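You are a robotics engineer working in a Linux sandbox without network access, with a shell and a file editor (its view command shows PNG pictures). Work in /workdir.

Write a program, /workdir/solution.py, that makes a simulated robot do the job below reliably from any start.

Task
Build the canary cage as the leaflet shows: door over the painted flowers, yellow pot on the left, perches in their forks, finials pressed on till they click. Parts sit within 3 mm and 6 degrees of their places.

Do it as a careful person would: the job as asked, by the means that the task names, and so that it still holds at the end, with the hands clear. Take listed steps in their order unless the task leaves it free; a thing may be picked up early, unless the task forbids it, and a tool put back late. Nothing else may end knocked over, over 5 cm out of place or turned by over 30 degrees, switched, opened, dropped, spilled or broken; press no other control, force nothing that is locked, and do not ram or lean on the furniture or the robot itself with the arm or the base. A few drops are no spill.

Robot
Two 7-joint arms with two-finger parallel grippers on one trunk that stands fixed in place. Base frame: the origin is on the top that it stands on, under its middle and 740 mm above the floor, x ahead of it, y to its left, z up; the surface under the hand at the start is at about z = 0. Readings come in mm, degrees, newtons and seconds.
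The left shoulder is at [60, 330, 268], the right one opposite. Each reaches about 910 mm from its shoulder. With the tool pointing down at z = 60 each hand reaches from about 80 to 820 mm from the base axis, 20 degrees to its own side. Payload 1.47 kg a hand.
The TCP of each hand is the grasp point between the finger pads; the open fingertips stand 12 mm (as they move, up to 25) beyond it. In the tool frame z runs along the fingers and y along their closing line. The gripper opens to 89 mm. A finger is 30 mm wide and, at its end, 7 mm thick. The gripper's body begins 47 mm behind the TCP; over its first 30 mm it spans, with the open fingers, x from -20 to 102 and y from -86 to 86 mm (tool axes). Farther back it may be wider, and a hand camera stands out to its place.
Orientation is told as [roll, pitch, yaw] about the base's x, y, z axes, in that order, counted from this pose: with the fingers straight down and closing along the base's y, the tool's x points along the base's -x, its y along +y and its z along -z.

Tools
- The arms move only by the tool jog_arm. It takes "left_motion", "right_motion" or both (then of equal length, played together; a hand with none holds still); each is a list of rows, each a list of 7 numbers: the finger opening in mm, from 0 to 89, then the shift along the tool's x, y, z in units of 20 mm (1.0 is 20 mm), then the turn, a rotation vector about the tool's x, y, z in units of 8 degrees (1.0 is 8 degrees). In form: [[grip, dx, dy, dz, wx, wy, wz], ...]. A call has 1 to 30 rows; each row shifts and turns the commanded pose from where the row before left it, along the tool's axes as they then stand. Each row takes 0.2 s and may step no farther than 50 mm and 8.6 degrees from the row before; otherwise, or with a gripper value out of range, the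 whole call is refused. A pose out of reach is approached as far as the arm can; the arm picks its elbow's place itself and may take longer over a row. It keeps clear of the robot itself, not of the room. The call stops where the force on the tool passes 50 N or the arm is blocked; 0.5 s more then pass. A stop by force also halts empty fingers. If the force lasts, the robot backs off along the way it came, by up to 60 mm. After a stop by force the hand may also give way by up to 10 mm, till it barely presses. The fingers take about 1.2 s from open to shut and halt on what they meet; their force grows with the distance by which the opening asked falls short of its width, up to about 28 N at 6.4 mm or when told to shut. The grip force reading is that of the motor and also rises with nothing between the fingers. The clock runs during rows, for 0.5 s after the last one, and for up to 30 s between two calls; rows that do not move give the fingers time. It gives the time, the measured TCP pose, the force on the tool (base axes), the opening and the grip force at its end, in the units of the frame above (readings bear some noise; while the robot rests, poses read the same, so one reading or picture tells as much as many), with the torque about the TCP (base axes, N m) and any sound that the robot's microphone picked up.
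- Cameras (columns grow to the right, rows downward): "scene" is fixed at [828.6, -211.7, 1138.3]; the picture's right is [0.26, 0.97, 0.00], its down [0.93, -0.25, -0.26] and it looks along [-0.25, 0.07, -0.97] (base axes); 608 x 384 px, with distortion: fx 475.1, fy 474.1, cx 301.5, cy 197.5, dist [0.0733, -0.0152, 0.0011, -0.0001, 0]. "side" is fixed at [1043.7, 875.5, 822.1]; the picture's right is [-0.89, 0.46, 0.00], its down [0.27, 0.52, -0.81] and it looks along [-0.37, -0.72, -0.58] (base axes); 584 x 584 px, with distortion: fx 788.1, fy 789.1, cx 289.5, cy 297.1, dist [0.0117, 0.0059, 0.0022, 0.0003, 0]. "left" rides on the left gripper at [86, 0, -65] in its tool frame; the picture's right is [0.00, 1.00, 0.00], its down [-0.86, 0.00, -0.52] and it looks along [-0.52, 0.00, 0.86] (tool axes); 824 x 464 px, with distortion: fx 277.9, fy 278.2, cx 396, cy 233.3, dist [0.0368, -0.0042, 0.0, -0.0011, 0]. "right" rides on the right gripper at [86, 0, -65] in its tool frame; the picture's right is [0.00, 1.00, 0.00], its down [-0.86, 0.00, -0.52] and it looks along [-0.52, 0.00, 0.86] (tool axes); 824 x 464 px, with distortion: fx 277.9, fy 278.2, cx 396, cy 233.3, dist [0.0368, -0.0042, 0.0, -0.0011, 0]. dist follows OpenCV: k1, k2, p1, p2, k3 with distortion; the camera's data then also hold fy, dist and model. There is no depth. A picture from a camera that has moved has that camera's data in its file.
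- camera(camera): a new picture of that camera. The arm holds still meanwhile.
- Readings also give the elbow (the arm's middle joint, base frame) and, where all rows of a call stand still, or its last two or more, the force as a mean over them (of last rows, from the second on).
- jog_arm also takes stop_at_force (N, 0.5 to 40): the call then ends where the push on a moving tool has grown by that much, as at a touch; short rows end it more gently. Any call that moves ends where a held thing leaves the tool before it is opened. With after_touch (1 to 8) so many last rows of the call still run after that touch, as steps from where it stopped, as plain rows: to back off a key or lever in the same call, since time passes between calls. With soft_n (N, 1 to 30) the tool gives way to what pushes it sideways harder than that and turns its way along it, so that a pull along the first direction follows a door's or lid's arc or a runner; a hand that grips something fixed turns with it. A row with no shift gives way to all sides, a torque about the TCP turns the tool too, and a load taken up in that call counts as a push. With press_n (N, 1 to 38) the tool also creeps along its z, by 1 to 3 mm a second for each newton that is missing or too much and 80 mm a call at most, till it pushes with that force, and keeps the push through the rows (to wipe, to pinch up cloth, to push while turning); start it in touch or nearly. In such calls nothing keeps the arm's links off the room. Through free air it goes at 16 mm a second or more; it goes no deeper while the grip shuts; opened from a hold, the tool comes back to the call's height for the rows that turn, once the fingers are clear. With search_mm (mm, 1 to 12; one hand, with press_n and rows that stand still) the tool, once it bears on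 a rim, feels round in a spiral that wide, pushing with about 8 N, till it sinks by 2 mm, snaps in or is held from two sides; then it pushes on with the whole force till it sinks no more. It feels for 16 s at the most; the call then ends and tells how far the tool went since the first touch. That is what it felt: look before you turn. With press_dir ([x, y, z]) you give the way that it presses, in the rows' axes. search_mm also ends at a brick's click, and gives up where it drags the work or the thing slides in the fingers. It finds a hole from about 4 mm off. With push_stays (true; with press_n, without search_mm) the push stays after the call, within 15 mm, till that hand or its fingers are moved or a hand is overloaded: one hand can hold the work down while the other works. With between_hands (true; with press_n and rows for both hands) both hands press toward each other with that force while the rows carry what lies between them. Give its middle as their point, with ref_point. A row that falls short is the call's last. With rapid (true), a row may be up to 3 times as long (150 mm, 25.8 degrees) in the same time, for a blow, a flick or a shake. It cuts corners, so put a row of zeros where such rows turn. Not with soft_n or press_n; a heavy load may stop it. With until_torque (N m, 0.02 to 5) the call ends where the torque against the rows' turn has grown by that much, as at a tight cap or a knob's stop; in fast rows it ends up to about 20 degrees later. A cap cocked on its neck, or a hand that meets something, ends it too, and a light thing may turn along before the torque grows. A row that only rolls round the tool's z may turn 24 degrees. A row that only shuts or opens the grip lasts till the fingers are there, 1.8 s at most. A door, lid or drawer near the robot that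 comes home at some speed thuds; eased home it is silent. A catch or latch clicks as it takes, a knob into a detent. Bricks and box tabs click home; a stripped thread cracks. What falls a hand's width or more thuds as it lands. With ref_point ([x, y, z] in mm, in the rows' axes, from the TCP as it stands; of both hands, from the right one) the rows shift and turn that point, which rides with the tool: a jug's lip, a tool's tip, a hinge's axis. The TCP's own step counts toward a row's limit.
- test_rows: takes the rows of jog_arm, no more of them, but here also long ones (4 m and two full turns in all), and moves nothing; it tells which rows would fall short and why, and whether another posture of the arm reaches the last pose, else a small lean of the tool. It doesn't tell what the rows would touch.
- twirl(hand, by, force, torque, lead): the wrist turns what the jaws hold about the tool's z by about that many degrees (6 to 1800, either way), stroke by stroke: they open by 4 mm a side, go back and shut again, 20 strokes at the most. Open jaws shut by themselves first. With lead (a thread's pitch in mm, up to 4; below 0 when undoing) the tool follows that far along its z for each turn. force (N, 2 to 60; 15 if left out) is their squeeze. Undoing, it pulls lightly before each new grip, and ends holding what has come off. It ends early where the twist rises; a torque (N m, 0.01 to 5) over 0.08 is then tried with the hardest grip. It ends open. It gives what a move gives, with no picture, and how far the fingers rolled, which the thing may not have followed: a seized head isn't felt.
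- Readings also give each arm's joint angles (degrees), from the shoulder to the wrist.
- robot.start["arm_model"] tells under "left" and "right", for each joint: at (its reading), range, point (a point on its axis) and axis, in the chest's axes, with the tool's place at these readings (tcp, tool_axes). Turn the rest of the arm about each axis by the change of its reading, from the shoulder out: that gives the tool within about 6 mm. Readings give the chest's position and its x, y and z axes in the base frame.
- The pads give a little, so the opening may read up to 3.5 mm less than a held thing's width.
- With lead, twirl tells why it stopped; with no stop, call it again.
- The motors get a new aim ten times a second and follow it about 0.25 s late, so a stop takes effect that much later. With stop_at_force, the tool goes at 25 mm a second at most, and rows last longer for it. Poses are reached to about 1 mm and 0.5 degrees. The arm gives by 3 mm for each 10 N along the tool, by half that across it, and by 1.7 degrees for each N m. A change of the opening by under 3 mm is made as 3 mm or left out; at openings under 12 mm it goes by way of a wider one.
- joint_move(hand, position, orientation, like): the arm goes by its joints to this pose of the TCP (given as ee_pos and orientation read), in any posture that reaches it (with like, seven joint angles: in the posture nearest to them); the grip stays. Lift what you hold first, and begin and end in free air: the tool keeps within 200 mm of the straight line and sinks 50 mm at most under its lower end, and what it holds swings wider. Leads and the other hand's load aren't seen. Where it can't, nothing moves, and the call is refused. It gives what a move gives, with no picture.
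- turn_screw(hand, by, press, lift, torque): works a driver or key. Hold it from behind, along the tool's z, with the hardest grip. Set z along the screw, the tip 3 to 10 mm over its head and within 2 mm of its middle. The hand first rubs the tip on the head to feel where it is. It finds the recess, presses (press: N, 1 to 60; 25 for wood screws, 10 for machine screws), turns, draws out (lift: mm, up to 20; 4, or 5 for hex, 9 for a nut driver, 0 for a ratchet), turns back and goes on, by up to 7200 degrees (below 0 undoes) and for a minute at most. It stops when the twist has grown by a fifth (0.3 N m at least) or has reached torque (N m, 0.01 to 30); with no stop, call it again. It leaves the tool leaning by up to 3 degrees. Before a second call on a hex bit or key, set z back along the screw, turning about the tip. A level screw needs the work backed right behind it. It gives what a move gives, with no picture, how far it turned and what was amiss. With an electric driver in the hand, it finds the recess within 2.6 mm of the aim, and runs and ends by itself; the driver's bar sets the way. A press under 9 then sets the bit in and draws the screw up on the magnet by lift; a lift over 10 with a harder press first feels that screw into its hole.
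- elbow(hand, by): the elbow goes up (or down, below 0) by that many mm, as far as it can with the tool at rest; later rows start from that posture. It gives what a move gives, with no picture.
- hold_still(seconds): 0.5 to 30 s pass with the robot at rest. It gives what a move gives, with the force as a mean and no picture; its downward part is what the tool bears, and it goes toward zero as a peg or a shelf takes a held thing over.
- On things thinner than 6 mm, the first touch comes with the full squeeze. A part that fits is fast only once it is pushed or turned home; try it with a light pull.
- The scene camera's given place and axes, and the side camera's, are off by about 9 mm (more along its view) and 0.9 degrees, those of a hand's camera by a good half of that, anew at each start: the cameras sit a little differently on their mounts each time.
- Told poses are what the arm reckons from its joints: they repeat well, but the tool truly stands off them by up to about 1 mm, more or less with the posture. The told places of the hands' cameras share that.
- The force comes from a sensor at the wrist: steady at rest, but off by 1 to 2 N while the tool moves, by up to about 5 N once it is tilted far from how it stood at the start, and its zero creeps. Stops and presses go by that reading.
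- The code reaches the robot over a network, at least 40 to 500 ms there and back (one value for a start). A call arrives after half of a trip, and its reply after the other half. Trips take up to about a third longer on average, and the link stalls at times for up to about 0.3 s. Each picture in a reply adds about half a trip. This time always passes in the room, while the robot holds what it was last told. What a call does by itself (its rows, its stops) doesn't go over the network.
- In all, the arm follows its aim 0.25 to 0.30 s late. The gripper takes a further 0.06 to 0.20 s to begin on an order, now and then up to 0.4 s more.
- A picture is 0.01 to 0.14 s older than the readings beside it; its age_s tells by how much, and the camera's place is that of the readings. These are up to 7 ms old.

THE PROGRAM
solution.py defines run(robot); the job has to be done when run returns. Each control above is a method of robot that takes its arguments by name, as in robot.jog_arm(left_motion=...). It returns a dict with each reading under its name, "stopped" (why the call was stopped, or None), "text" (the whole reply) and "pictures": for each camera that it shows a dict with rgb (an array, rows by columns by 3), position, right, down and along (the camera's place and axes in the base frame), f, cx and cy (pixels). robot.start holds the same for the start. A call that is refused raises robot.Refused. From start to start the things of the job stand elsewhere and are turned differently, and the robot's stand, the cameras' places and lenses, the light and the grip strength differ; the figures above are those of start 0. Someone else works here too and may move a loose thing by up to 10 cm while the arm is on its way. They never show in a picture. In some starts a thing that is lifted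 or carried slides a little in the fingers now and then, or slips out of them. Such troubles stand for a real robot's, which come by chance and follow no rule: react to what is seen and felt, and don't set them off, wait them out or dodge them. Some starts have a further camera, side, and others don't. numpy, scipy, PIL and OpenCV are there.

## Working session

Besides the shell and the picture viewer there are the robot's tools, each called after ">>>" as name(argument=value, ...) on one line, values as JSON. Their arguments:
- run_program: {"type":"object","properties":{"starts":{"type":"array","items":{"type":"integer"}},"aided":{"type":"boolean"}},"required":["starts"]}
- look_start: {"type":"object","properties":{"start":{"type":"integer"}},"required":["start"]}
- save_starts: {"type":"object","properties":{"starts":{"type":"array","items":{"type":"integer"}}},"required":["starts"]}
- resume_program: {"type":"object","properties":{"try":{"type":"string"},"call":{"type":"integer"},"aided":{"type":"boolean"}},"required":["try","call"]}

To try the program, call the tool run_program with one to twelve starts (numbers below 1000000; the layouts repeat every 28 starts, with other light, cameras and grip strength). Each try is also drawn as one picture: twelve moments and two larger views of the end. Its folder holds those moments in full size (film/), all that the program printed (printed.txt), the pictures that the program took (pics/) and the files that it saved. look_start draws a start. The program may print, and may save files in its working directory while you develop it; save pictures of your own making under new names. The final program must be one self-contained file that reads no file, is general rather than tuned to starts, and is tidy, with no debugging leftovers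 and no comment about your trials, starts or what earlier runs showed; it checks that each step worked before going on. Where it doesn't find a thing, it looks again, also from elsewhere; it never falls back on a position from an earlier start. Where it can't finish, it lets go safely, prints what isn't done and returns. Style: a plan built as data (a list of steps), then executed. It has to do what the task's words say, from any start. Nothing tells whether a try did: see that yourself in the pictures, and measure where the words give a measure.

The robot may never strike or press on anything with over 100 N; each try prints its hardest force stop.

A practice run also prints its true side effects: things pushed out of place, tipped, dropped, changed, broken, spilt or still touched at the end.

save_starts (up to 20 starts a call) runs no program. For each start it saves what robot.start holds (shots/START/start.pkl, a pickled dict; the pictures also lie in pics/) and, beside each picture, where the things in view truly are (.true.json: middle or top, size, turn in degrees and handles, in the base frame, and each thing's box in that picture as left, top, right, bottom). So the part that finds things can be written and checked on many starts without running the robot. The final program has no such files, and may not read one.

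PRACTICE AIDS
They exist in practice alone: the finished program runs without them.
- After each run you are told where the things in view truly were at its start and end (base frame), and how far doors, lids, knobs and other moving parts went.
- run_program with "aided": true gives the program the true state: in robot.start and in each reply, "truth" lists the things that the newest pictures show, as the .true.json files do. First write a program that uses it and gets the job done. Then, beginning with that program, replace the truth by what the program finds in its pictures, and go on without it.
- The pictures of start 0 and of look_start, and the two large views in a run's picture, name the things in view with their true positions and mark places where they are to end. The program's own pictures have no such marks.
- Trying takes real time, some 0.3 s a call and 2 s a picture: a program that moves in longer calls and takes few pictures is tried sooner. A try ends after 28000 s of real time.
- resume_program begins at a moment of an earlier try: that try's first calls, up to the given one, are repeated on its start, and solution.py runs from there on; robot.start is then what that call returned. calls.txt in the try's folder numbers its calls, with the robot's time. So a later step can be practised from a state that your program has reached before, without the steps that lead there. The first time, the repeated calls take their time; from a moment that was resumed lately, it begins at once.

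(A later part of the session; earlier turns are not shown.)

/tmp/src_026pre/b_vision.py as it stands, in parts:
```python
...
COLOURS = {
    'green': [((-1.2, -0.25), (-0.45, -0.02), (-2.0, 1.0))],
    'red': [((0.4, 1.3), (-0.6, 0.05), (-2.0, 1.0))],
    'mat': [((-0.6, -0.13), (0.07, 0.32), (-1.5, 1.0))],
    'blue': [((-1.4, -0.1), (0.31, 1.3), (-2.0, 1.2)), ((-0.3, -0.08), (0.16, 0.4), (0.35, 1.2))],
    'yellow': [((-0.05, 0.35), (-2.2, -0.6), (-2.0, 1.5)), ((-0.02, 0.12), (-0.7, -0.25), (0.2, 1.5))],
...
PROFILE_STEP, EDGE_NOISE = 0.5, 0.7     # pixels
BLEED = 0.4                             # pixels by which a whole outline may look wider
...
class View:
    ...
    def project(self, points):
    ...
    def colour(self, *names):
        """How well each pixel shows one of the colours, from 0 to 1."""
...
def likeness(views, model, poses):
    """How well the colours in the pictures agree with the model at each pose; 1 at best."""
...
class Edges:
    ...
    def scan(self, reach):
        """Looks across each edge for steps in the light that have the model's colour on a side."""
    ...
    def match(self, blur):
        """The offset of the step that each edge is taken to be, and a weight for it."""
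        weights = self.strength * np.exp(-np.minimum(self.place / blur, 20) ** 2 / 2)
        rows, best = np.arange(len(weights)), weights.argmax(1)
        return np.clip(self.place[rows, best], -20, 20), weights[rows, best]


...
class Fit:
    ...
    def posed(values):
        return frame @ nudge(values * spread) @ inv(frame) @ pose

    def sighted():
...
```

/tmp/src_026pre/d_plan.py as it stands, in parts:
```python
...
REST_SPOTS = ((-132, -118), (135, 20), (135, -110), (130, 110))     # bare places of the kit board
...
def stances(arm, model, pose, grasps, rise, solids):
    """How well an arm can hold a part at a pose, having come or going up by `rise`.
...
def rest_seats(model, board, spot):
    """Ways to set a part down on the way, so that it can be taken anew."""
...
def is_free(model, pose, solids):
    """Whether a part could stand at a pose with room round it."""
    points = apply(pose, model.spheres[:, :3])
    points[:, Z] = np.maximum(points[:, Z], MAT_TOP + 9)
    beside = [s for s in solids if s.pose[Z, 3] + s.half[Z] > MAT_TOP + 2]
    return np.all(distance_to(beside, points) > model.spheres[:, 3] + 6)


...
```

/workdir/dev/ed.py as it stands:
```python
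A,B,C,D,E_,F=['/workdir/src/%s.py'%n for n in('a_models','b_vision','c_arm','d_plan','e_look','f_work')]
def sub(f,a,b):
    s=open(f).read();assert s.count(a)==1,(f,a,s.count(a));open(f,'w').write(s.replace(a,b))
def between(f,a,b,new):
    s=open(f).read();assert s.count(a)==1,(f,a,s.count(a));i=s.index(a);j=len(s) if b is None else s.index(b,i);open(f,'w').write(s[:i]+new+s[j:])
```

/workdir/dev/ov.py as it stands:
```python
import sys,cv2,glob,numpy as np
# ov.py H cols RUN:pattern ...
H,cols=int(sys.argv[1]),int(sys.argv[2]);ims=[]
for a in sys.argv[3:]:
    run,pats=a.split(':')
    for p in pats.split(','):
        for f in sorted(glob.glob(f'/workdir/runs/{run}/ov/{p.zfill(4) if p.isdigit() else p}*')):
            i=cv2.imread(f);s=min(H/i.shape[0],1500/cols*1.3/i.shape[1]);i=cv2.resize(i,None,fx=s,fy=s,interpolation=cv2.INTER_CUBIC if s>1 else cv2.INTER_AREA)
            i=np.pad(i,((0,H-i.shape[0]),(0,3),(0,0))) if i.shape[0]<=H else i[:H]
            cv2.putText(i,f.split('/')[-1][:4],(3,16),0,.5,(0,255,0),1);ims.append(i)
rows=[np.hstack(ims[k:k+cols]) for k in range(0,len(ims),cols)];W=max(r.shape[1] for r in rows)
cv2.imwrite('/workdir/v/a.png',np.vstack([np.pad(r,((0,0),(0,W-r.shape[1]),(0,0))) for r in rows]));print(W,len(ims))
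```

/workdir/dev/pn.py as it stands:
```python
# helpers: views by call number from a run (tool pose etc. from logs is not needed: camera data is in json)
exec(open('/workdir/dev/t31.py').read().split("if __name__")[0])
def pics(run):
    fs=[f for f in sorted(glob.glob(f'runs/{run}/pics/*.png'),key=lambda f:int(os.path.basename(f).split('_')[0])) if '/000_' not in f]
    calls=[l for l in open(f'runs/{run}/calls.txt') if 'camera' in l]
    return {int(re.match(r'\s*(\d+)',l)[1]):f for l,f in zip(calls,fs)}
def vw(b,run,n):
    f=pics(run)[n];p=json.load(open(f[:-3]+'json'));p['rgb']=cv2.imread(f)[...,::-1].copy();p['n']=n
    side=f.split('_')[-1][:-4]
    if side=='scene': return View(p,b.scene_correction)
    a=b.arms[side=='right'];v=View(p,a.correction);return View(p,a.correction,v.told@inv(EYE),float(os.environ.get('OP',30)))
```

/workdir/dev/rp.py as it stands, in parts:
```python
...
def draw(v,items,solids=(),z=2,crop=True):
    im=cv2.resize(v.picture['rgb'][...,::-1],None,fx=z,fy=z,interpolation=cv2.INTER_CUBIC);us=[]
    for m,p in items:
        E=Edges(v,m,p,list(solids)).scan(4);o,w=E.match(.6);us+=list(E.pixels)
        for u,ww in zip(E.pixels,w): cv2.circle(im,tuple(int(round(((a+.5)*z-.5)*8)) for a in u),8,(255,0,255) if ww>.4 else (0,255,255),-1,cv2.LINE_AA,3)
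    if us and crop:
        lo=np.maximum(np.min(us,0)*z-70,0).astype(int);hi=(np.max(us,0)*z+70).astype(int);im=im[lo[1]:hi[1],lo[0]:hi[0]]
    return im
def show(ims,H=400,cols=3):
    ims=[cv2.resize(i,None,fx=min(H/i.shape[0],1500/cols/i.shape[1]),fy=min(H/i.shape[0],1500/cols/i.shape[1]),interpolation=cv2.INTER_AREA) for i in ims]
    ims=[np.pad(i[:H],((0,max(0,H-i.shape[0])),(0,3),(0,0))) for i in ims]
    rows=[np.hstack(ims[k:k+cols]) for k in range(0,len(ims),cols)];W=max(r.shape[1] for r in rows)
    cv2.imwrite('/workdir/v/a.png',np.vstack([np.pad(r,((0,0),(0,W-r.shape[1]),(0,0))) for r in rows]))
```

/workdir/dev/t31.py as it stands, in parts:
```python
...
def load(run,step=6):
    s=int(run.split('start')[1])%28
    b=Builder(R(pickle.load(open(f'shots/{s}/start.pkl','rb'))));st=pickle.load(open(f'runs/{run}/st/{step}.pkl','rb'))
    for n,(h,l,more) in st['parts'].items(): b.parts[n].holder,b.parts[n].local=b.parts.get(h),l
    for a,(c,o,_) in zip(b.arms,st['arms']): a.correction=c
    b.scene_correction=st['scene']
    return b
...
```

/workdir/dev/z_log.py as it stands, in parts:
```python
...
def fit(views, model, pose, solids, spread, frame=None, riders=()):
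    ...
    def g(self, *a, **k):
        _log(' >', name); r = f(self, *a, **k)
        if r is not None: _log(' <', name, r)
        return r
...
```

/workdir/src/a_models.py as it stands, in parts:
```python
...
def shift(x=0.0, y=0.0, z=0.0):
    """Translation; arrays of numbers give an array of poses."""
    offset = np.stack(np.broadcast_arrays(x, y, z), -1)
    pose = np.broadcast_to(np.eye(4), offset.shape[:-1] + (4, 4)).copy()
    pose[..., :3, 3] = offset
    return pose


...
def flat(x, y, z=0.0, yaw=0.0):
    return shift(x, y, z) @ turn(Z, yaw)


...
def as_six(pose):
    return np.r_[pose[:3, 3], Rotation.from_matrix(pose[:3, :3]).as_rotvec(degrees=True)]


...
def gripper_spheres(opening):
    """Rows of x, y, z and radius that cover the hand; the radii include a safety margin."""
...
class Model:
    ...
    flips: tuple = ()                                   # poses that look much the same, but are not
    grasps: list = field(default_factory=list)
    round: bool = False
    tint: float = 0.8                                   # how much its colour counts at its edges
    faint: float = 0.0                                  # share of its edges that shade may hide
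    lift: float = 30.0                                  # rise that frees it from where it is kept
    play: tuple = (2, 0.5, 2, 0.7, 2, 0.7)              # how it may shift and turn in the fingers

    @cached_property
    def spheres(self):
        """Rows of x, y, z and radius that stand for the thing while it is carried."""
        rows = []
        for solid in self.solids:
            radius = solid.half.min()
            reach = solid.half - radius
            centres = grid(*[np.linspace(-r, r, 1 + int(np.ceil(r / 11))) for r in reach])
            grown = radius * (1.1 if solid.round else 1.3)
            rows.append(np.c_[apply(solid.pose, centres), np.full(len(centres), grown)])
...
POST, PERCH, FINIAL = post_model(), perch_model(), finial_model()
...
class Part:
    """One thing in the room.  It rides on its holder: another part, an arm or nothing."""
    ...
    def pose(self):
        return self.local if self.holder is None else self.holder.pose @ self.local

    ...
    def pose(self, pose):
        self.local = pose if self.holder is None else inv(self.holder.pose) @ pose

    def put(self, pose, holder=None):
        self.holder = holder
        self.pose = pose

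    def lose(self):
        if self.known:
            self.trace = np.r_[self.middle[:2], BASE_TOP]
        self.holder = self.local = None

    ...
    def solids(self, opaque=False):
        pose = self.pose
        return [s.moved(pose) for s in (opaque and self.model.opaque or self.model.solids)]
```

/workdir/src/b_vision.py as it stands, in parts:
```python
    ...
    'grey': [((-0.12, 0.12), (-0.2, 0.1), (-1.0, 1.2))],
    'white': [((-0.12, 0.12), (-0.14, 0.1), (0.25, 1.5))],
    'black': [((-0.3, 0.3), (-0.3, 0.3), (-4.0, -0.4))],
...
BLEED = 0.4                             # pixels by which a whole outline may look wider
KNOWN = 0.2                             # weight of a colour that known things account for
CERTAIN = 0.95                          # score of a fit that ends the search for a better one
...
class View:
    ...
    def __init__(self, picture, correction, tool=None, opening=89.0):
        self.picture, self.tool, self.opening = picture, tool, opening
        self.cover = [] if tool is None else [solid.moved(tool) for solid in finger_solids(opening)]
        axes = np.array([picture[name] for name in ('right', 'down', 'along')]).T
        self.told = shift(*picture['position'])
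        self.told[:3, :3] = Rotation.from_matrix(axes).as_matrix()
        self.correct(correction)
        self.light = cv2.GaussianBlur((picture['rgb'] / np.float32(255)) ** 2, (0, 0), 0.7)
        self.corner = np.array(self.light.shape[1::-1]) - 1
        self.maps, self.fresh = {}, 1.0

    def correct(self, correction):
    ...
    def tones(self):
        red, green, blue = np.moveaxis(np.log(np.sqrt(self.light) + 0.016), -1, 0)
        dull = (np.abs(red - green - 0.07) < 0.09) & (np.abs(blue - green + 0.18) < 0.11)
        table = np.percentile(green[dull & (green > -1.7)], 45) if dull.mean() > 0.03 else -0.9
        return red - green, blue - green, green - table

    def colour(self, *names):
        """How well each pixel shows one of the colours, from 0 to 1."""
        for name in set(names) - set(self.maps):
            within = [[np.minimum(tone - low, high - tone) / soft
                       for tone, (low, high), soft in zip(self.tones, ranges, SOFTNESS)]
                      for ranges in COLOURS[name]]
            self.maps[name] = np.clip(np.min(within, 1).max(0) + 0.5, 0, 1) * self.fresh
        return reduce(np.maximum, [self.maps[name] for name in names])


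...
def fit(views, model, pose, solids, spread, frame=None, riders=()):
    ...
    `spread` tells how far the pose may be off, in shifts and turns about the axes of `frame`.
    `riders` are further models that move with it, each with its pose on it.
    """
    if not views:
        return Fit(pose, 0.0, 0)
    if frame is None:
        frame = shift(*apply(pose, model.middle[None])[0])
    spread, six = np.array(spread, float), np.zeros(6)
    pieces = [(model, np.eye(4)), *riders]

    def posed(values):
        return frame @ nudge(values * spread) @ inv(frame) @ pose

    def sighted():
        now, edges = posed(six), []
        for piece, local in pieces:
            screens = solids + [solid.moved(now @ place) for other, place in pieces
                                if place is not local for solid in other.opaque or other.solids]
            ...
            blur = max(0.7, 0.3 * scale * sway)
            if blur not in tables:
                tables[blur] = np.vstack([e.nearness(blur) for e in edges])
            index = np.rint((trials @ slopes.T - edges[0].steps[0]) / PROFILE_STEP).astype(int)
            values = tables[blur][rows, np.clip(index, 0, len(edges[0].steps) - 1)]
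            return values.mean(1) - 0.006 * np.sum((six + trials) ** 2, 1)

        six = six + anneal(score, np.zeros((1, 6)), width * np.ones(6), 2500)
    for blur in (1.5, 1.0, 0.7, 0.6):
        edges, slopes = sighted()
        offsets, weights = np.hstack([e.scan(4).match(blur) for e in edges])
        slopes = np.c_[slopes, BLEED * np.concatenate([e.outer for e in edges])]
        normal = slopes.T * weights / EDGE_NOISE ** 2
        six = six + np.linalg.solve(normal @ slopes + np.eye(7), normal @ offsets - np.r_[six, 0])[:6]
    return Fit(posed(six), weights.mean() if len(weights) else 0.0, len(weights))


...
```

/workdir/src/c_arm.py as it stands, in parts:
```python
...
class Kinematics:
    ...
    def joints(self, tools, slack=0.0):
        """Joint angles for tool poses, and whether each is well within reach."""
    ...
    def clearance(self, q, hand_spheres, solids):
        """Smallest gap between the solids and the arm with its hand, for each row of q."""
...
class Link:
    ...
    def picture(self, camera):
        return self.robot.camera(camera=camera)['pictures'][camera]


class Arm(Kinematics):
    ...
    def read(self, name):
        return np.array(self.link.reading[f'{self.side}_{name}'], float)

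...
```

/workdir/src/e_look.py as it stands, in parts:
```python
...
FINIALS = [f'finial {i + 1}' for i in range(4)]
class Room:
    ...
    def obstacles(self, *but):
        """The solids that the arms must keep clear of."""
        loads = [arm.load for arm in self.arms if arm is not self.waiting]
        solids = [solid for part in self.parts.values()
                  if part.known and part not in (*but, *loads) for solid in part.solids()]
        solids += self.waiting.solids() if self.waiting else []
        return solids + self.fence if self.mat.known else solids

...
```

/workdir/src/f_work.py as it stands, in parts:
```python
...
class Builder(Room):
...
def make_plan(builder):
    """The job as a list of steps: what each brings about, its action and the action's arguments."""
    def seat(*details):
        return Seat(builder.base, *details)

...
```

```bash
cd /workdir && f(){ grep -v '^   #' | sed -E 's/\[0\.0, -?0\.0, 1\.0\]|\[-0\.0, -?0\.0, 1\.0\]/up/g; s/ [0-9]+\.[0-9]s( |$)/ /' | cut -c1-${W:-170}; }; grep -E '^==|!!' runs/026_start27/log.txt | cut -c1-120| head -40; sed -n '/^== 14/,$p' runs/026_start27/log.txt | f | head -30; echo --- 6;  grep -E '^==|!!' runs/026_start6/log.txt | cut -c1-120 | tail -12
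```

```text
== 0 arms out of the view  call 0  real 0
== 1 base and kit found  call 4  real 10
== 2 cameras calibrated  call 5  real 23
== 3 front of the base found  call 52  real 103
== 4 kit board surveyed  call 56  real 114
== 5 mat surveyed  call 97  real 318
== 6 base within reach  call 107  real 467
== 10 post fitted  call 107  real 468
== 11 post fitted  call 141  real 555
== 12 post fitted  call 172  real 615
== 13 post fitted  call 205  real 674
== 14 back panel fitted  call 236  real 734
 !! Trouble the back panel does not go in
 !! NoWay the right arm has no clear way
 !! Lost the back panel is not to be found
== 99 stand down call 0 real 0
== 14 back panel fitted  call 236  real 734
 LEG back panel right final c3.2 at[-28.    0.  145.6] z[0.0, 0.0, -1.0] (519.8 94.2 14.9|-89.9|up)>(511.7 -169.7 34.6|-85.1|up) 
 > take
  fit look_again<seize back panel pics[243] sup 0.61 n151 d[-0.   0.1  0.4 -0.5 -0.5 -0.2] -> (519.9 94.2 15.4|-90.1|[0.01, 0.01, 1.0]) T[-0.6 -0.1 -1.3] t0
  fit look_again<seize back panel pics[248] sup 0.59 n155 d[ 0.4  1.  -0.2  0.3  0.5  0.2] -> (520.9 93.8 15.1|-89.9|[0.01, 0.0, 1.0]) T[-1.3  0.9 -1.1] t0
 > put
  fit measure_load1<aim back panel pics[257] sup 0.42 n102 d[ 0.3  0.8 -0.1  0.3 -0.2  1. ] -> (515.5 -194.8 206.1|-85.7|[-0.0, -0.01, 1.0]) T[ -1.1  11.1 -19.1] t8
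  fit measure_load2<aim back panel pics[257] sup 0.46 n125 d[ 1.1  0.9 -3.4  0.6  5.4  0.8] -> (513.7 -181.3 207.2|-85.5|[0.01, -0.11, 0.99]) T[ -0.3   4.3 -19.8] t8
  fit measure_cage<put base pics[257] sup 0.77 n495 d[ 0.9 -0.1  0.3  0.1  0.1  0. ] -> (582.4 -163.8 0.3|94.9|up) T[-1.4 -0.2 -0.3] t0
  fit measure_load1<aim back panel pics[260] sup 0.40 n101 d[ 0.7  1.2 -0.5  0.5 -0.2  0.3] -> (515.9 -194.9 206.6|-84.3|[0.0, -0.01, 1.0]) T[ -2.   10.  -19.6] t8
  fit measure_load2<aim back panel pics[260] sup 0.54 n105 d[ 0.7  1.5 11.2  0.7  1.7  0. ] -> (515.6 -190.7 194.1|-84.0|[0.01, -0.04, 1.0]) T[-2.1  8.  -7.1] t8
  fit measure_cage<put base pics[260] sup 0.78 n512 d[ 0.1 -0.   0.1  0.1  0.1  0.1] -> (582.5 -163.8 0.1|95.0|up) T[-1.5 -0.2 -0.1] t0
  fit measure_load1<aim back panel pics[263] sup 0.43 n106 d[-1.2  0.5 -0.1 -0.2  0.  -0. ] -> (517.4 -201.0 202.2|-85.0|[-0.01, -0.0, 1.0]) T[-3.  13.5 -8.3] t9
  fit measure_load2<aim back panel pics[263] sup 0.52 n117 d[ 0.1  0.7 -1.7  0.2  4.7 -0.8] -> (515.8 -188.1 201.9|-84.2|[0.01, -0.08, 1.0]) T[-2.3  6.2 -7.6] t9
  fit measure_cage<put base pics[263] sup 0.79 n481 d[-0.1  0.1  0.4  0.1  0.1 -0. ] -> (582.4 -163.7 0.4|94.9|up) T[-1.4 -0.3 -0.4] t0
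 > lower
 < lower False
  fit measure_load1<aim back panel pics[278] sup 0.33 n111 d[-2.3  0.3 -0.3 -0.1 -0.1  0.2] -> (515.7 -202.0 203.6|-85.2|up) 
  fit measure_load2<aim back panel pics[278] sup 0.39 n122 d[2.5 0.3 3.  0.  1.8 0.1] -> (515.0 -192.5 199.4|-85.1|[0.0, -0.03, 1.0]) 
  fit measure_load8<aim back panel pics[278] sup 0.36 n104 d[-14.8   0.3  -4.1   0.   -6.8  -0.7] -> (518.2 -230.6 211.9|-84.4|[-0.01, 0.12, 0.99]) 
  fit measure_cage<put base pics[278] sup 0.20 n356 d[-6.2  4.  -0.2  0.1 -0.2 -0.6] -> (576.2 -159.6 -0.2|94.3|up) T[-17.2  11.7   0.2] t0
 > find_again
  fit find_again<put base pics[282] sup 0.20 n515 d[ 0.7  5.   0.1 -0.   0.   0.2] -> (583.1 -158.7 0.1|95.1|up) T[-24.1  10.7  -0.1] t0
  fit find_again<put base pics[282] sup 0.62 n522 d[ -5.9 -11.6   0.5   0.2   0.5   0. ] -> (559.7 -148.4 0.5|85.0|[0.01, -0.0, 1.0]) T[-0.8  0.5 -0.5] t0
  fit find_again<put base pics[282] sup 0.18 n540 d[ 0.2 -0.1  0.  -0.1  0.1 -1.8] -> (526.2 -284.6 0.0|176.9|up) 
  fit find_again<put base pics[286, 290] sup 0.68 n1075 d[-1.3 -0.5  0.3  0.   0.  -0.5] -> (558.4 -148.9 0.3|84.5|up) T[ 0.6  0.9 -0.3] t0
  fit measure_load1<aim back panel pics[299] sup 0.34 n115 d[-1.3 -0.1 -0.3 -0.1 -0.1  0.3] -> (486.1 -173.0 203.2|-95.8|up) 
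  fit measure_load2<aim back panel pics[299] sup 0.35 n105 d[ 0.8 -0.  -3.5 -0.1 -2.6  0.2] -> (485.7 -176.9 207.8|-95.8|[0.0, 0.04, 1.0]) 
  fit measure_load8<aim back panel pics[299] sup 0.35 n106 d[-18.3   0.4 -11.5   0.3   4.3  -0.5] -> (485.0 -179.1 212.5|-94.9|[-0.0, -0.08, 1.0]) 
  fit measure_cage<put base pics[299] sup 0.73 n367 d[ 1.5  0.8  0.5  0.1  0.1 -0.3] -> (559.9 -148.1 0.5|84.2|up) T[-0.9  0.1 -0.5] t0
--- 6
== 13 post fitted  call 206  real 716
== 14 back panel fitted  call 239  real 785
== 15 end panel fitted  call 273  real 870
 !! Slipped it slipped out of the right hand
 !! Slipped it slipped out of the right hand
== 16 end panel fitted  call 397  real 1327
 !! DEV DROP end panel 2 (446.8 96.0 224.8|94.2|[0.0, -0.0, 1.0])
 !! Slipped it slipped out of the right hand
 !! NoWay the right arm does not reach that far
 !! NoWay the right arm has no clear way
 !! Lost the end panel 2 is not to be found
== 99 stand down call 0 real 0
```

```bash
cd /workdir && sed -n '/^== 14/,$p' runs/026_start27/log.txt | grep '^   #' | cut -c1-130 | sed -n '7,40p'; python dev/ov.py 460 3 026_start27:0257,0260,0263
```

```text
   #245 t462 jog r10 [522.  124.6 169.3] w20.0 F[ 0.4 -0.3 -0.8] j3=2 {'stop_at_force': 6.0}  
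   #246 t464 jog r5 [521.9 124.6 161.2] w20.0 F[ 0.3 -0.1 -0.7] j3=2 {'stop_at_force': 6.0}  
   #249 t467 jog r3 [521.8 124.6 161.1] w5.9 F[ 0.2 -0.5 -0.5] j3=2   
   #250 t469 jog r4 [521.7 124.4 190.8] w5.9 F[ 0.3 -0.3 -1.1] j3=2   
   #251 t472 jog r10 [478.8  81.9 390. ] w5.9 F[ 0.5 -0.2 -1.7] j3=3   
   #252 t474 joi r [512.  -28.  399.6] w5.9 F[ 0.3 -0.3 -1.2] j3=2   
   #253 t475 joi r [ 508.6 -140.1  390.7] w5.9 F[ 0.4 -0.2 -1.3] j3=-2   
   #254 t476 jog r2 [ 508.8 -140.   349.1] w5.9 F[ 0.4 -0.1 -1.2] j3=-2   
   #255 t477 jog r2 [ 511.6 -166.8  352.5] w5.9 F[0.1 4.4 3.3] j3=-3   
   #258 t480 jog r1 [ 512.1 -167.1  352.8] w5.9 F[-0.4  4.   3.6] j3=-3   
   #261 t484 jog r1 [ 511.4 -170.2  359.3] w5.9 F[ 0.1 -0.5 -1.3] j3=-3   
   #264 t487 jog r2 [ 507.9 -138.2  358.8] w5.9 F[ 0.1 -0.3 -1.1] j3=0   
   #265 t488 jog r3 [ 509.  -132.9  345.5] w5.9 F[ 0.4 -5.   8.4] j3=1   
   #266 t493 jog r17 [ 506.7 -130.1  327.7] w5.9 F[ 0.8 -4.   5.2] j3=1 {'stop_at_force': 3.0}  
   #267 t494 jog r1 [ 506.8 -129.3  325.9] w5.9 F[ 0.5 -4.3  4.9] j3=1   
   #268 t496 jog r9 [ 507.3 -136.9  322.2] w5.9 F[ 0.7 -4.3  4. ] j3=1 {'stop_at_force': 3.0}  
   #269 t497 jog r1 [ 507.1 -137.1  321. ] w5.9 F[ 0.2 -2.9  5.2] j3=1   
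   #270 t502 jog r30 [ 508.9 -144.7  243.7] w5.9 F[ 0.3 -5.4  0.9] j3=0 {'stop_at_force': 12.0} stopped in row 23 (right hand): th
   #271 t504 jog r30 [ 510.5 -147.6  241.1] w5.9 F[-0.1 -5.5  1.6] j3=0 {'stop_at_force': 6.0} stopped in row 7 (right hand): the 
   #272 t508 jog r15 [ 507.7 -136.5  357.2] w5.9 F[ 0.4 -0.3 -1. ] j3=2   
   #273 t509 jog r2 [ 507.  -134.9  397. ] w5.9 F[ 0.2 -0.3 -1.4] j3=2   
   #274 t510 joi r [ 507.8 -138.4  397.5] w5.9 F[ 0.1 -0.3 -1.2] j3=2   
   #275 t511 jog r2 [ 507.9 -138.6  358.6] w5.9 F[ 0.2 -0.5 -0.4] j3=2   
   #276 t513 jog r2 [ 509.7 -168.5  358.7] w5.9 F[ 0.5 -0.2 -1.2] j3=0   
   #279 t516 jog r2 [ 509.8 -168.6  399.4] w5.9 F[ 0.  -0.2 -1.4] j3=0   
   #280 t518 joi r [ 443.1 -355.3  427.7] w5.9 F[ 0.4 -0.3 -0.9] j3=-1   
   #281 t520 joi r [ 319.9 -460.1  429.7] w5.9 F[ 0.3 -0.3 -1.1] j3=-1   
   #283 t524 joi l [541.3 255.2 369.2] w34.1 F[0.3 0.5 0. ] j3=0   
   #284 t526 joi l [ 524.4 -119.7  256.6] w34.1 F[-0.3  0.4 -0.1] j3=2   
   #287 t530 joi l [556.2 -82.5 244.5] w34.1 F[0.1 0.1 0. ] j3=-0   
   #288 t532 joi l [577.2 -50.9 240.4] w34.1 F[ 0.1 -0.1 -0.4] j3=-1   
   #291 t538 joi l [578.5 175.7 340. ] w34.1 F[ 0.1  0.3 -0.3] j3=-1   
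   #292 t539 joi l [477.  360.  404.4] w34.1 F[ 0.1  0.3 -0.3] j3=-0   
   #293 t542 joi l [319.9 460.  430.1] w34.1 F[ 0.2  0.3 -0.1] j3=-0   
771 9
```

View /workdir/v/a.png

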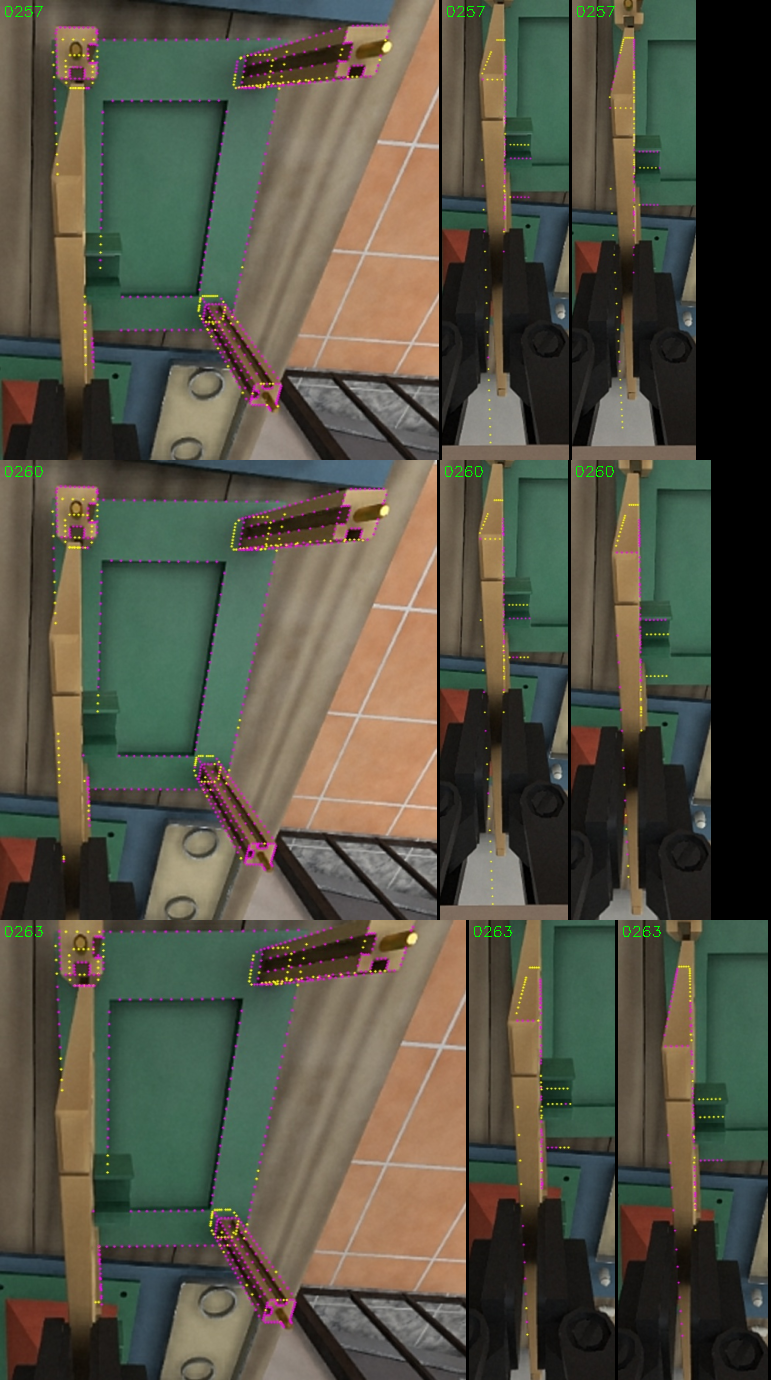

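```bash
cd /workdir
cat > /tmp/t.py <<'EOF'
exec(open('/workdir/dev/pn.py').read())
run='026_start23';b=load(run,5);os.environ['OP']='89'
ims=[]
for n in (68,71,80,83):
    v=vw(b,run,n);u=v.project(np.array([[710,-545,29.]]))[0].astype(int)
    im=draw(v,[(FINIAL,shift(710.4,-543.8,14.2))],z=6,crop=False)
    ims.append(im[max(0,(u[1]-45)*6):(u[1]+45)*6,max(0,(u[0]-60)*6):(u[0]+60)*6])
    print(n,u,[np.round(t[u[1],u[0]],2) for t in v.tones],v.picture['rgb'][u[1],u[0]])
show(ims,450,2)
EOF
python /tmp/t.py
```

```text
68 [418 132] [np.float32(-0.03), np.float32(-0.01), np.float32(0.57)] [201 206 204]
71 [332 178] [np.float32(-0.05), np.float32(-0.02), np.float32(-0.87)] [41 44 43]
80 [386 194] [np.float32(-0.04), np.float32(-0.03), np.float32(0.3)] [143 150 146]
83 [397 182] [np.float32(-0.05), np.float32(-0.01), np.float32(-0.97)] [44 47 47]
```

View /workdir/v/a.png

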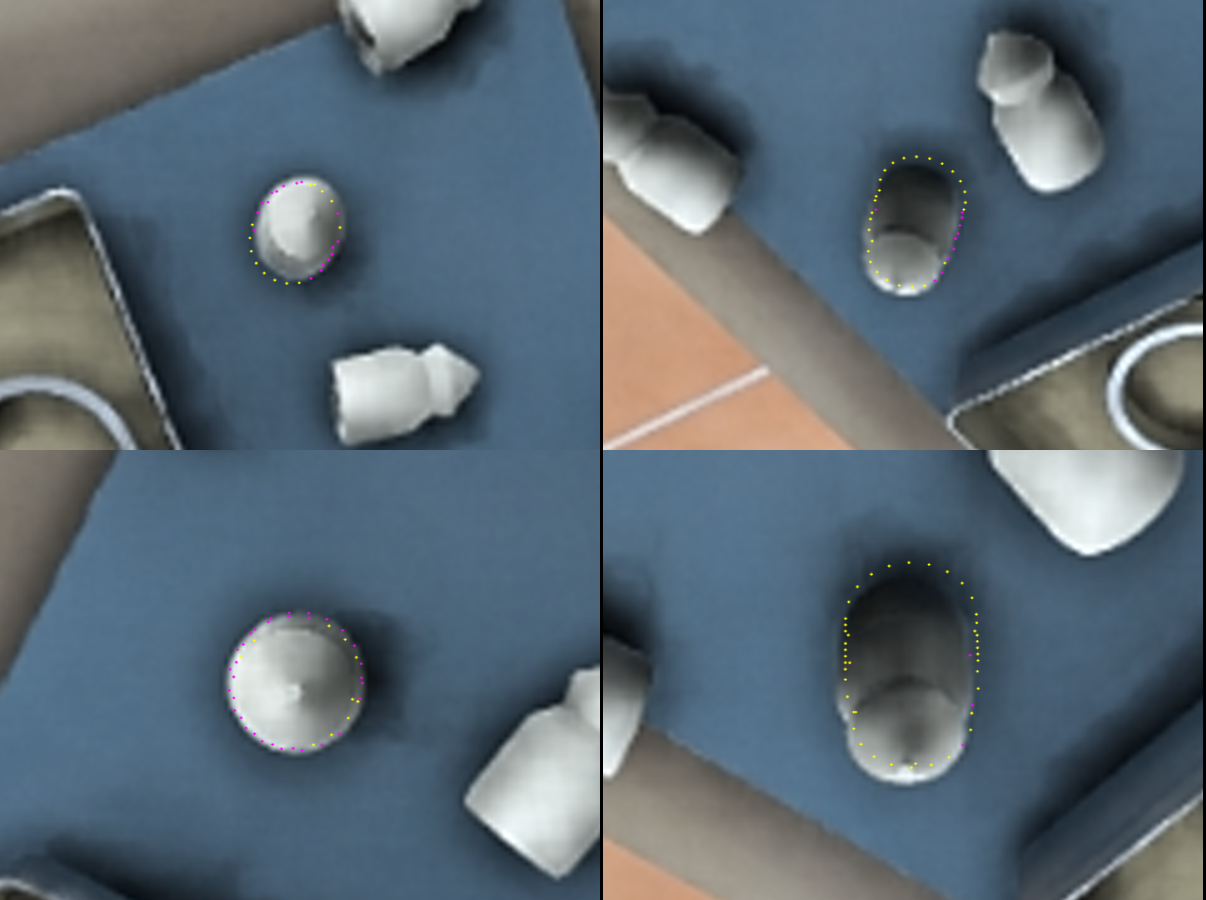

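```bash
cd /workdir && cat > /tmp/e3.py <<'EOF'
exec(open('/workdir/dev/ed.py').read())
sub(B,"""    pieces = [(model, np.eye(4)), *riders]
""","""    pieces, views = [(model, np.eye(4)), *riders], [copy.copy(view) for view in views]
""")
between(B,"    for blur in (1.5, 1.0, 0.7, 0.6):","    return Fit(posed(six)",'''    drift, drifted = DRIFT * (len(views) > 1), np.zeros(2 * len(views))
    for blur in (1.5, 1.2, 0.8, 0.6):
        edges, slopes = sighted()
        offsets, weights = np.hstack([e.scan(4).match(blur) for e in edges])
        drifts = np.vstack([np.kron([e.view is view for view in views], e.across) for e in edges])
        slopes = np.c_[slopes, drift * drifts, BLEED * np.concatenate([e.outer for e in edges])]
        normal = slopes.T * weights / EDGE_NOISE ** 2
        step = np.linalg.solve(normal @ slopes + np.eye(len(normal)), normal @ offsets - np.r_[six, drifted, 0])
        six, drifted = six + step[:6], drifted + step[6:-1]
        for view, pixels in zip(views, drift * step[6:-1].reshape(-1, 2)):
            view.centre = view.centre + pixels
''')
sub(B,"""KNOWN = 0.2 ""","""DRIFT = 0.8                             # pixels by which a whole picture may disagree with others
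KNOWN = 0.2 """)
# tones are computed once per picture
sub(B,"""        self.maps, self.fresh = {}, 1.0
""","""        red, green, blue = np.moveaxis(np.log(np.sqrt(self.light) + 0.016), -1, 0)
        dull = (np.abs(red - green - 0.07) < 0.09) & (np.abs(blue - green + 0.18) < 0.11)
        table = np.percentile(green[dull & (green > -1.7)], 45) if dull.mean() > 0.03 else -0.9
        self.tones = red - green, blue - green, green - table
        self.maps, self.fresh = {}, 1.0
""")
between(B,"    @cached_property\n    def tones","    def colour(self","")
EOF
python /tmp/e3.py; cat > /tmp/t.py <<'EOF'
exec(open('/workdir/dev/pn.py').read())
run='026_start23';b=load(run,5);os.environ['OP']='89'
for shade in (0,1):
  if shade: COLOURS['white'].append(((-0.1,0.04),(-0.08,0.04),(-1.3,0.3)))
  for DRIFT in (0,0.8,1.2):
    for ns in ((68,71),(80,83)):
        V=[vw(b,run,n) for n in ns];f=fit(V,FINIAL,shift(710,-545,14),[],(4,4,.5,.5,.5,10))
        print(shade,DRIFT,ns,'%.2f'%f.support,f.count,f.pose[:3,3],'%.2f'%likeness(V,FINIAL,f.pose),[ '%.2f'%fit([v],FINIAL,shift(710,-545,14),[],(4,4,.5,.5,.5,10)).support for v in V])
EOF
python /tmp/t.py
```

```text
0 0 (68, 71) 0.48 69 [ 710.67 -544.61   14.81] 0.29 ['0.73', '0.44']
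0 0 (80, 83) 0.36 86 [ 710.44 -543.83   14.25] 0.35 ['0.64', '0.40']
0 0.8 (68, 71) 0.58 70 [ 711.21 -544.13   14.3 ] 0.27 ['0.75', '0.44']
0 0.8 (80, 83) 0.48 90 [ 711.06 -543.64   14.5 ] 0.35 ['0.64', '0.40']
0 1.2 (68, 71) 0.58 69 [ 711.18 -544.13   14.15] 0.27 ['0.73', '0.44']
0 1.2 (80, 83) 0.44 87 [ 711.01 -543.69   14.22] 0.35 ['0.64', '0.40']
1 0 (68, 71) 0.59 70 [ 710.68 -544.6    14.9 ] 0.86 ['0.87', '0.52']
1 0 (80, 83) 0.42 86 [ 710.41 -543.86   14.35] 0.84 ['0.75', '0.49']
1 0.8 (68, 71) 0.70 68 [ 711.19 -544.17   14.3 ] 0.85 ['0.87', '0.53']
1 0.8 (80, 83) 0.60 88 [ 711.07 -543.63   14.52] 0.86 ['0.75', '0.49']
1 1.2 (68, 71) 0.70 69 [ 711.18 -544.13   14.15] 0.87 ['0.87', '0.52']
1 1.2 (80, 83) 0.58 89 [ 711.15 -543.6    14.28] 0.86 ['0.75', '0.49']
```

```bash
cd /workdir && python - <<'EOF'
exec(open('/workdir/dev/ed.py').read())
sub(B,"""    'white': [((-0.12, 0.12), (-0.14, 0.1), (0.25, 1.5))],""","""    'white': [((-0.12, 0.12), (-0.14, 0.1), (0.25, 1.5)), ((-0.1, 0.04), (-0.08, 0.04), (-1.3, 0.3))],""")
EOF
cat > dev/t40.py <<'EOF'
# replay the mat survey: scores of finials in order found, plus the best false one
exec(open('/workdir/dev/pn.py').read())
os.environ['OP']='89'
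_r=recognise;LOG=[]
def recognise(*a,**k):
    r=_r(*a,**k);LOG.append(r);return r
for run in sys.argv[1:]:
    L=open(f'runs/{run}/log.txt').read();ns=eval(re.search(r'recognise roof pics(\[.*?\])',L)[1])
    st=6 if os.path.exists(f'runs/{run}/st/6.pkl') else 5
    b=load(run,st);V=[vw(b,run,n) for n in ns];out=''
    b.parts['finial 5']=Part('finial 5',FINIAL)
    for n in FINIALS: b.parts[n].lose()
    if st==5: b.recognise(b.parts['tray'],V,b.mat.middle,260)
    for n in FINIALS+['finial 5']:
        p=b.parts[n];ok=b.recognise(p,V,b.mat.middle,260);s,f=next(((s,f) for s,f in LOG[-1] if ok and f.pose is p.local),LOG[-1][0] if LOG[-1] else (0,Fit(np.eye(4),0,0)))
        out+=' %s%.2f/%.2f(%d %d %d|%.1f)'%('' if ok else '~',s,f.support,*f.pose[:3,3],f.pose[2,2])
    print(run[4:],out,flush=True)
EOF
(python dev/t40.py 026_start{6,8,11,13,14,16,17,20,23,27} > /tmp/a1 2>&1 &  python dev/t40.py 025_start{1,5,9,10,15,18,19,21,22} > /tmp/a2 2>&1; wait); cat /tmp/a1 /tmp/a2
```

```text
Still running in the background as job /tmp/bash_jobs.1000/0393b3aef72f (pid 8869).
```

```bash
cat /tmp/a1 /tmp/a2; ls /tmp/bash_jobs.1000/0393b3aef72f
```

```text
start6  1.13/0.84(699 -593 22|0.0) 1.10/0.79(708 -545 14|1.0) 1.07/0.76(653 -545 14|1.0) ~0.56/0.35(783 -710 8|0.0) ~0.56/0.34(783 -710 8|0.0)
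start8  1.11/0.81(632 -531 23|0.0) 1.05/0.75(705 -539 14|1.0) 1.01/0.74(622 -603 23|-0.0) 0.94/0.66(734 -657 8|0.0) ~0.46/0.29(698 -195 8|0.0)
start11  1.11/0.83(605 -551 23|0.0) 1.08/0.82(705 -530 14|1.0) 0.98/0.69(676 -594 23|-0.0) 0.96/0.67(586 -495 23|-0.0) ~0.52/0.40(655 -332 26|-0.1)
start13  1.02/0.70(709 -524 14|1.0) 0.98/0.67(615 -518 23|0.0) 0.93/0.63(650 -594 22|0.0) 0.80/0.59(759 -541 9|-0.0) ~0.46/0.21(716 -354 36|0.0)
start14  1.06/0.76(652 -539 14|1.0) 1.02/0.76(655 -586 14|1.0) 0.99/0.73(700 -590 23|-0.0) 0.97/0.68(717 -547 23|-0.0) ~0.50/0.23(350 -430 22|0.0)
start16  1.11/0.81(713 -570 22|0.0) 1.09/0.79(645 -543 22|0.0) 0.98/0.73(658 -593 14|1.0) 0.94/0.70(750 -647 8|0.0) ~0.51/0.34(661 -340 19|0.7)
start17  1.04/0.72(647 -549 13|1.0) 1.01/0.74(738 -552 22|0.0) 0.97/0.66(696 -620 8|0.0) 0.90/0.62(777 -558 8|0.0) ~0.43/0.31(784 -672 8|-0.0)
start20  1.05/0.76(612 -518 22|0.0) 1.00/0.70(676 -532 22|-0.0) 0.96/0.64(714 -578 22|-0.0) ~0.41/0.26(785 -690 26|-1.0) ~0.47/0.47(790 -693 0|0.9)
start23  1.08/0.78(676 -541 23|0.0) 1.03/0.69(711 -544 14|1.0) 0.97/0.72(628 -600 23|0.0) 0.91/0.66(740 -567 23|-0.0) ~0.50/0.32(686 -351 39|-0.5)
start27  1.01/0.72(687 -649 9|0.0) 1.00/0.73(618 -571 23|-0.0) 0.94/0.84(705 -539 14|1.0) 0.86/0.79(650 -539 14|1.0) ~0.42/0.23(369 -362 40|-0.8)
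start1  0.91/0.56(792 -184 22|-0.0) 0.82/0.59(839 -178 22|0.0) 0.73/0.61(844 -143 20|0.1) 0.60/0.47(865 -194 22|0.0) ~0.49/0.28(815 -118 19|-0.2)
start5  1.14/0.84(665 -555 23|0.0) 0.99/0.83(633 -599 14|1.0) 0.93/0.73(686 -552 16|1.0) 0.88/0.66(701 -620 23|0.1) 0.59/0.37(643 -350 23|-0.0)
start9  1.12/0.83(698 -555 23|0.0) 1.07/0.87(645 -585 14|1.0) 1.06/0.80(695 -604 23|0.0) 1.04/0.72(609 -556 23|-0.0) ~0.47/0.26(692 -493 36|0.0)
start10  1.03/0.71(609 -534 22|-0.0) 0.99/0.70(606 -588 23|-0.0) 0.82/0.63(766 -541 8|0.0) ~0.44/0.26(349 -540 27|0.4) ~0.43/0.25(735 -518 8|0.0)
start15  1.07/0.87(714 -516 14|1.0) 1.11/0.88(659 -523 14|1.0) 1.02/0.72(686 -555 23|-0.0) 0.99/0.69(631 -549 23|-0.0) ~0.48/0.30(349 -368 22|0.6)
start18  1.12/0.80(688 -500 22|-0.0) 1.10/0.79(620 -529 23|-0.0) 1.07/0.78(648 -464 22|-0.0) 1.05/0.74(714 -472 14|1.0) ~0.58/0.38(352 -255 15|0.6)
start19  1.12/0.84(702 -537 22|0.0) 1.11/0.80(650 -540 14|1.0) 1.10/0.81(696 -573 22|0.0) 0.99/0.69(634 -610 8|-0.0) ~0.47/0.23(756 -201 8|-0.0)
start21  1.14/0.83(620 -538 23|0.0) 1.14/0.87(700 -568 23|0.0) 0.86/0.58(787 -519 8|0.0) ~0.56/0.45(651 -337 26|-0.0) 0.61/0.43(652 -336 25|0.2)
start22  1.07/0.75(681 -510 14|1.0) 1.00/0.67(596 -448 23|-0.0) 0.95/0.70(677 -557 14|1.0) 0.76/0.57(596 -589 0|1.0) ~0.45/0.43(359 -271 26|-0.0)
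pid
rc
stderr
stdout
waiter
```

```bash
cd /workdir && cat > /tmp/t.py <<'EOF'
exec(open('/workdir/dev/pn.py').read())
b=load('026_start13',10);plan=make_plan(b);kind,seat=plan[10][2];p=b.parts['post 1'];p.put(flat(445,28,14,45))
S=b.obstacles(p);G=POST.grasps;own=np.array([g.cost for g in G])
print(seat.pose[:3,3])
for arm in b.arms:
    t=stances(arm,POST,p.pose,G,36,S)[:,0];h=stances(arm,POST,seat.pose,G,38,S)[:,0];h[[not g.steady for g in G]]=np.inf
    tot=t+h+own+3
    print(arm.side,np.sort(tot)[:5],np.sort(h+own)[:6],np.argsort(h+own)[:6],t[np.argsort(h+own)[:6]])
for spot in REST_SPOTS:
  for stop in rest_seats(POST,b.board,spot):
    if is_free(POST,stop.pose,S):
      print(spot,stop.pose[:2,3],[ '%.1f'%(stances(a,POST,stop.pose,G,36,S)[:,0]+stances(a,POST,seat.pose,G,38,S)[:,0]+own+3).min() for a in b.arms])
EOF
python /tmp/t.py | head -20
```

```text
[ 499.67 -245.19    9.47]
left [inf inf inf inf inf] [1.76  inf  inf  inf  inf  inf] [5 0 2 1 3 4] [ inf 0.59 0.06 0.18 0.23 0.68]
right [5.23  inf  inf  inf  inf] [1.63  inf  inf  inf  inf  inf] [5 0 2 1 3 4] [0.6   inf 0.   0.14 0.14  inf]
(-132, -118) [445.31  28.21] ['5.4', '5.2']
(-132, -118) [445.31  28.21] ['inf', '5.2']
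(-132, -118) [445.31  28.21] ['5.5', '5.3']
(-132, -118) [445.31  28.21] ['5.4', 'inf']
(-132, -118) [445.31  28.21] ['5.3', '5.3']
(-132, -118) [445.31  28.21] ['5.4', '5.2']
(-132, -118) [445.31  28.21] ['5.3', '5.3']
(-132, -118) [445.31  28.21] ['5.4', 'inf']
(135, 20) [711.88 167.03] ['5.4', 'inf']
(135, 20) [711.88 167.03] ['5.5', 'inf']
(135, 20) [711.88 167.03] ['6.4', 'inf']
(135, 20) [711.88 167.03] ['5.4', 'inf']
(135, 20) [711.88 167.03] ['inf', 'inf']
(135, 20) [711.88 167.03] ['inf', 'inf']
(135, 20) [711.88 167.03] ['inf', 'inf']
(135, 20) [711.88 167.03] ['inf', 'inf']
(135, -110) [712.28  37.03] ['5.5', 'inf']
```

```bash
cd /workdir && cat > /tmp/t.py <<'EOF'
exec(open('/workdir/dev/pn.py').read())
b=load('026_start13',10);plan=make_plan(b);kind,seat=plan[10][2];p=b.parts['post 1'];p.put(flat(445,28,14,45))
G=POST.grasps;arm=b.arms[1]
for n in ('leaflet','base','roof','mat'): print(n,b.parts[n].pose[:3,3],as_six(b.parts[n].pose)[5])
for g in (2,7,12,17,5):
    tool=seat.pose@G[g].tool;q,r=arm.joints(tool)
    print(g,q,r,{n:round(float(arm.clearance(q[None],gripper_spheres(34),pp.solids())[0])) for n,pp in b.parts.items() if pp.known and arm.clearance(q[None],gripper_spheres(34),pp.solids())[0]<20},arm.clearance(q[None],gripper_spheres(34),b.fence))
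EOF
python /tmp/t.py | head -20; cp runs/026_start13/pics/007_scene.png v/a.png
```

```text
leaflet [ 389.51 -453.76   -0.01] 17.540273055780265
base [ 593.49 -160.74    0.01] 8.302522123055153
roof [ 508.57 -433.23   14.33] -94.504526005104
mat [ 580.76 -437.98   -0.02] -4.587800131981291
2 [ 10.8   -0.92   0.   126.96   0.18  53.76   2.39] True {'leaflet': -33} [151.04]
7 [ 10.8   -0.92   0.   126.96   0.18  53.76 -87.61] True {'leaflet': -23} [151.04]
12 [  10.8    -0.92    0.    126.96    0.18   53.76 -177.61] False {'leaflet': -36} [151.04]
17 [ 10.8   -0.92   0.   126.96   0.18  53.76  92.39] True {'leaflet': -37} [151.04]
5 [ 24.91   5.36   0.   121.92 -31.66  65.52 -56.68] True {'leaflet': 6} [145.64]
```

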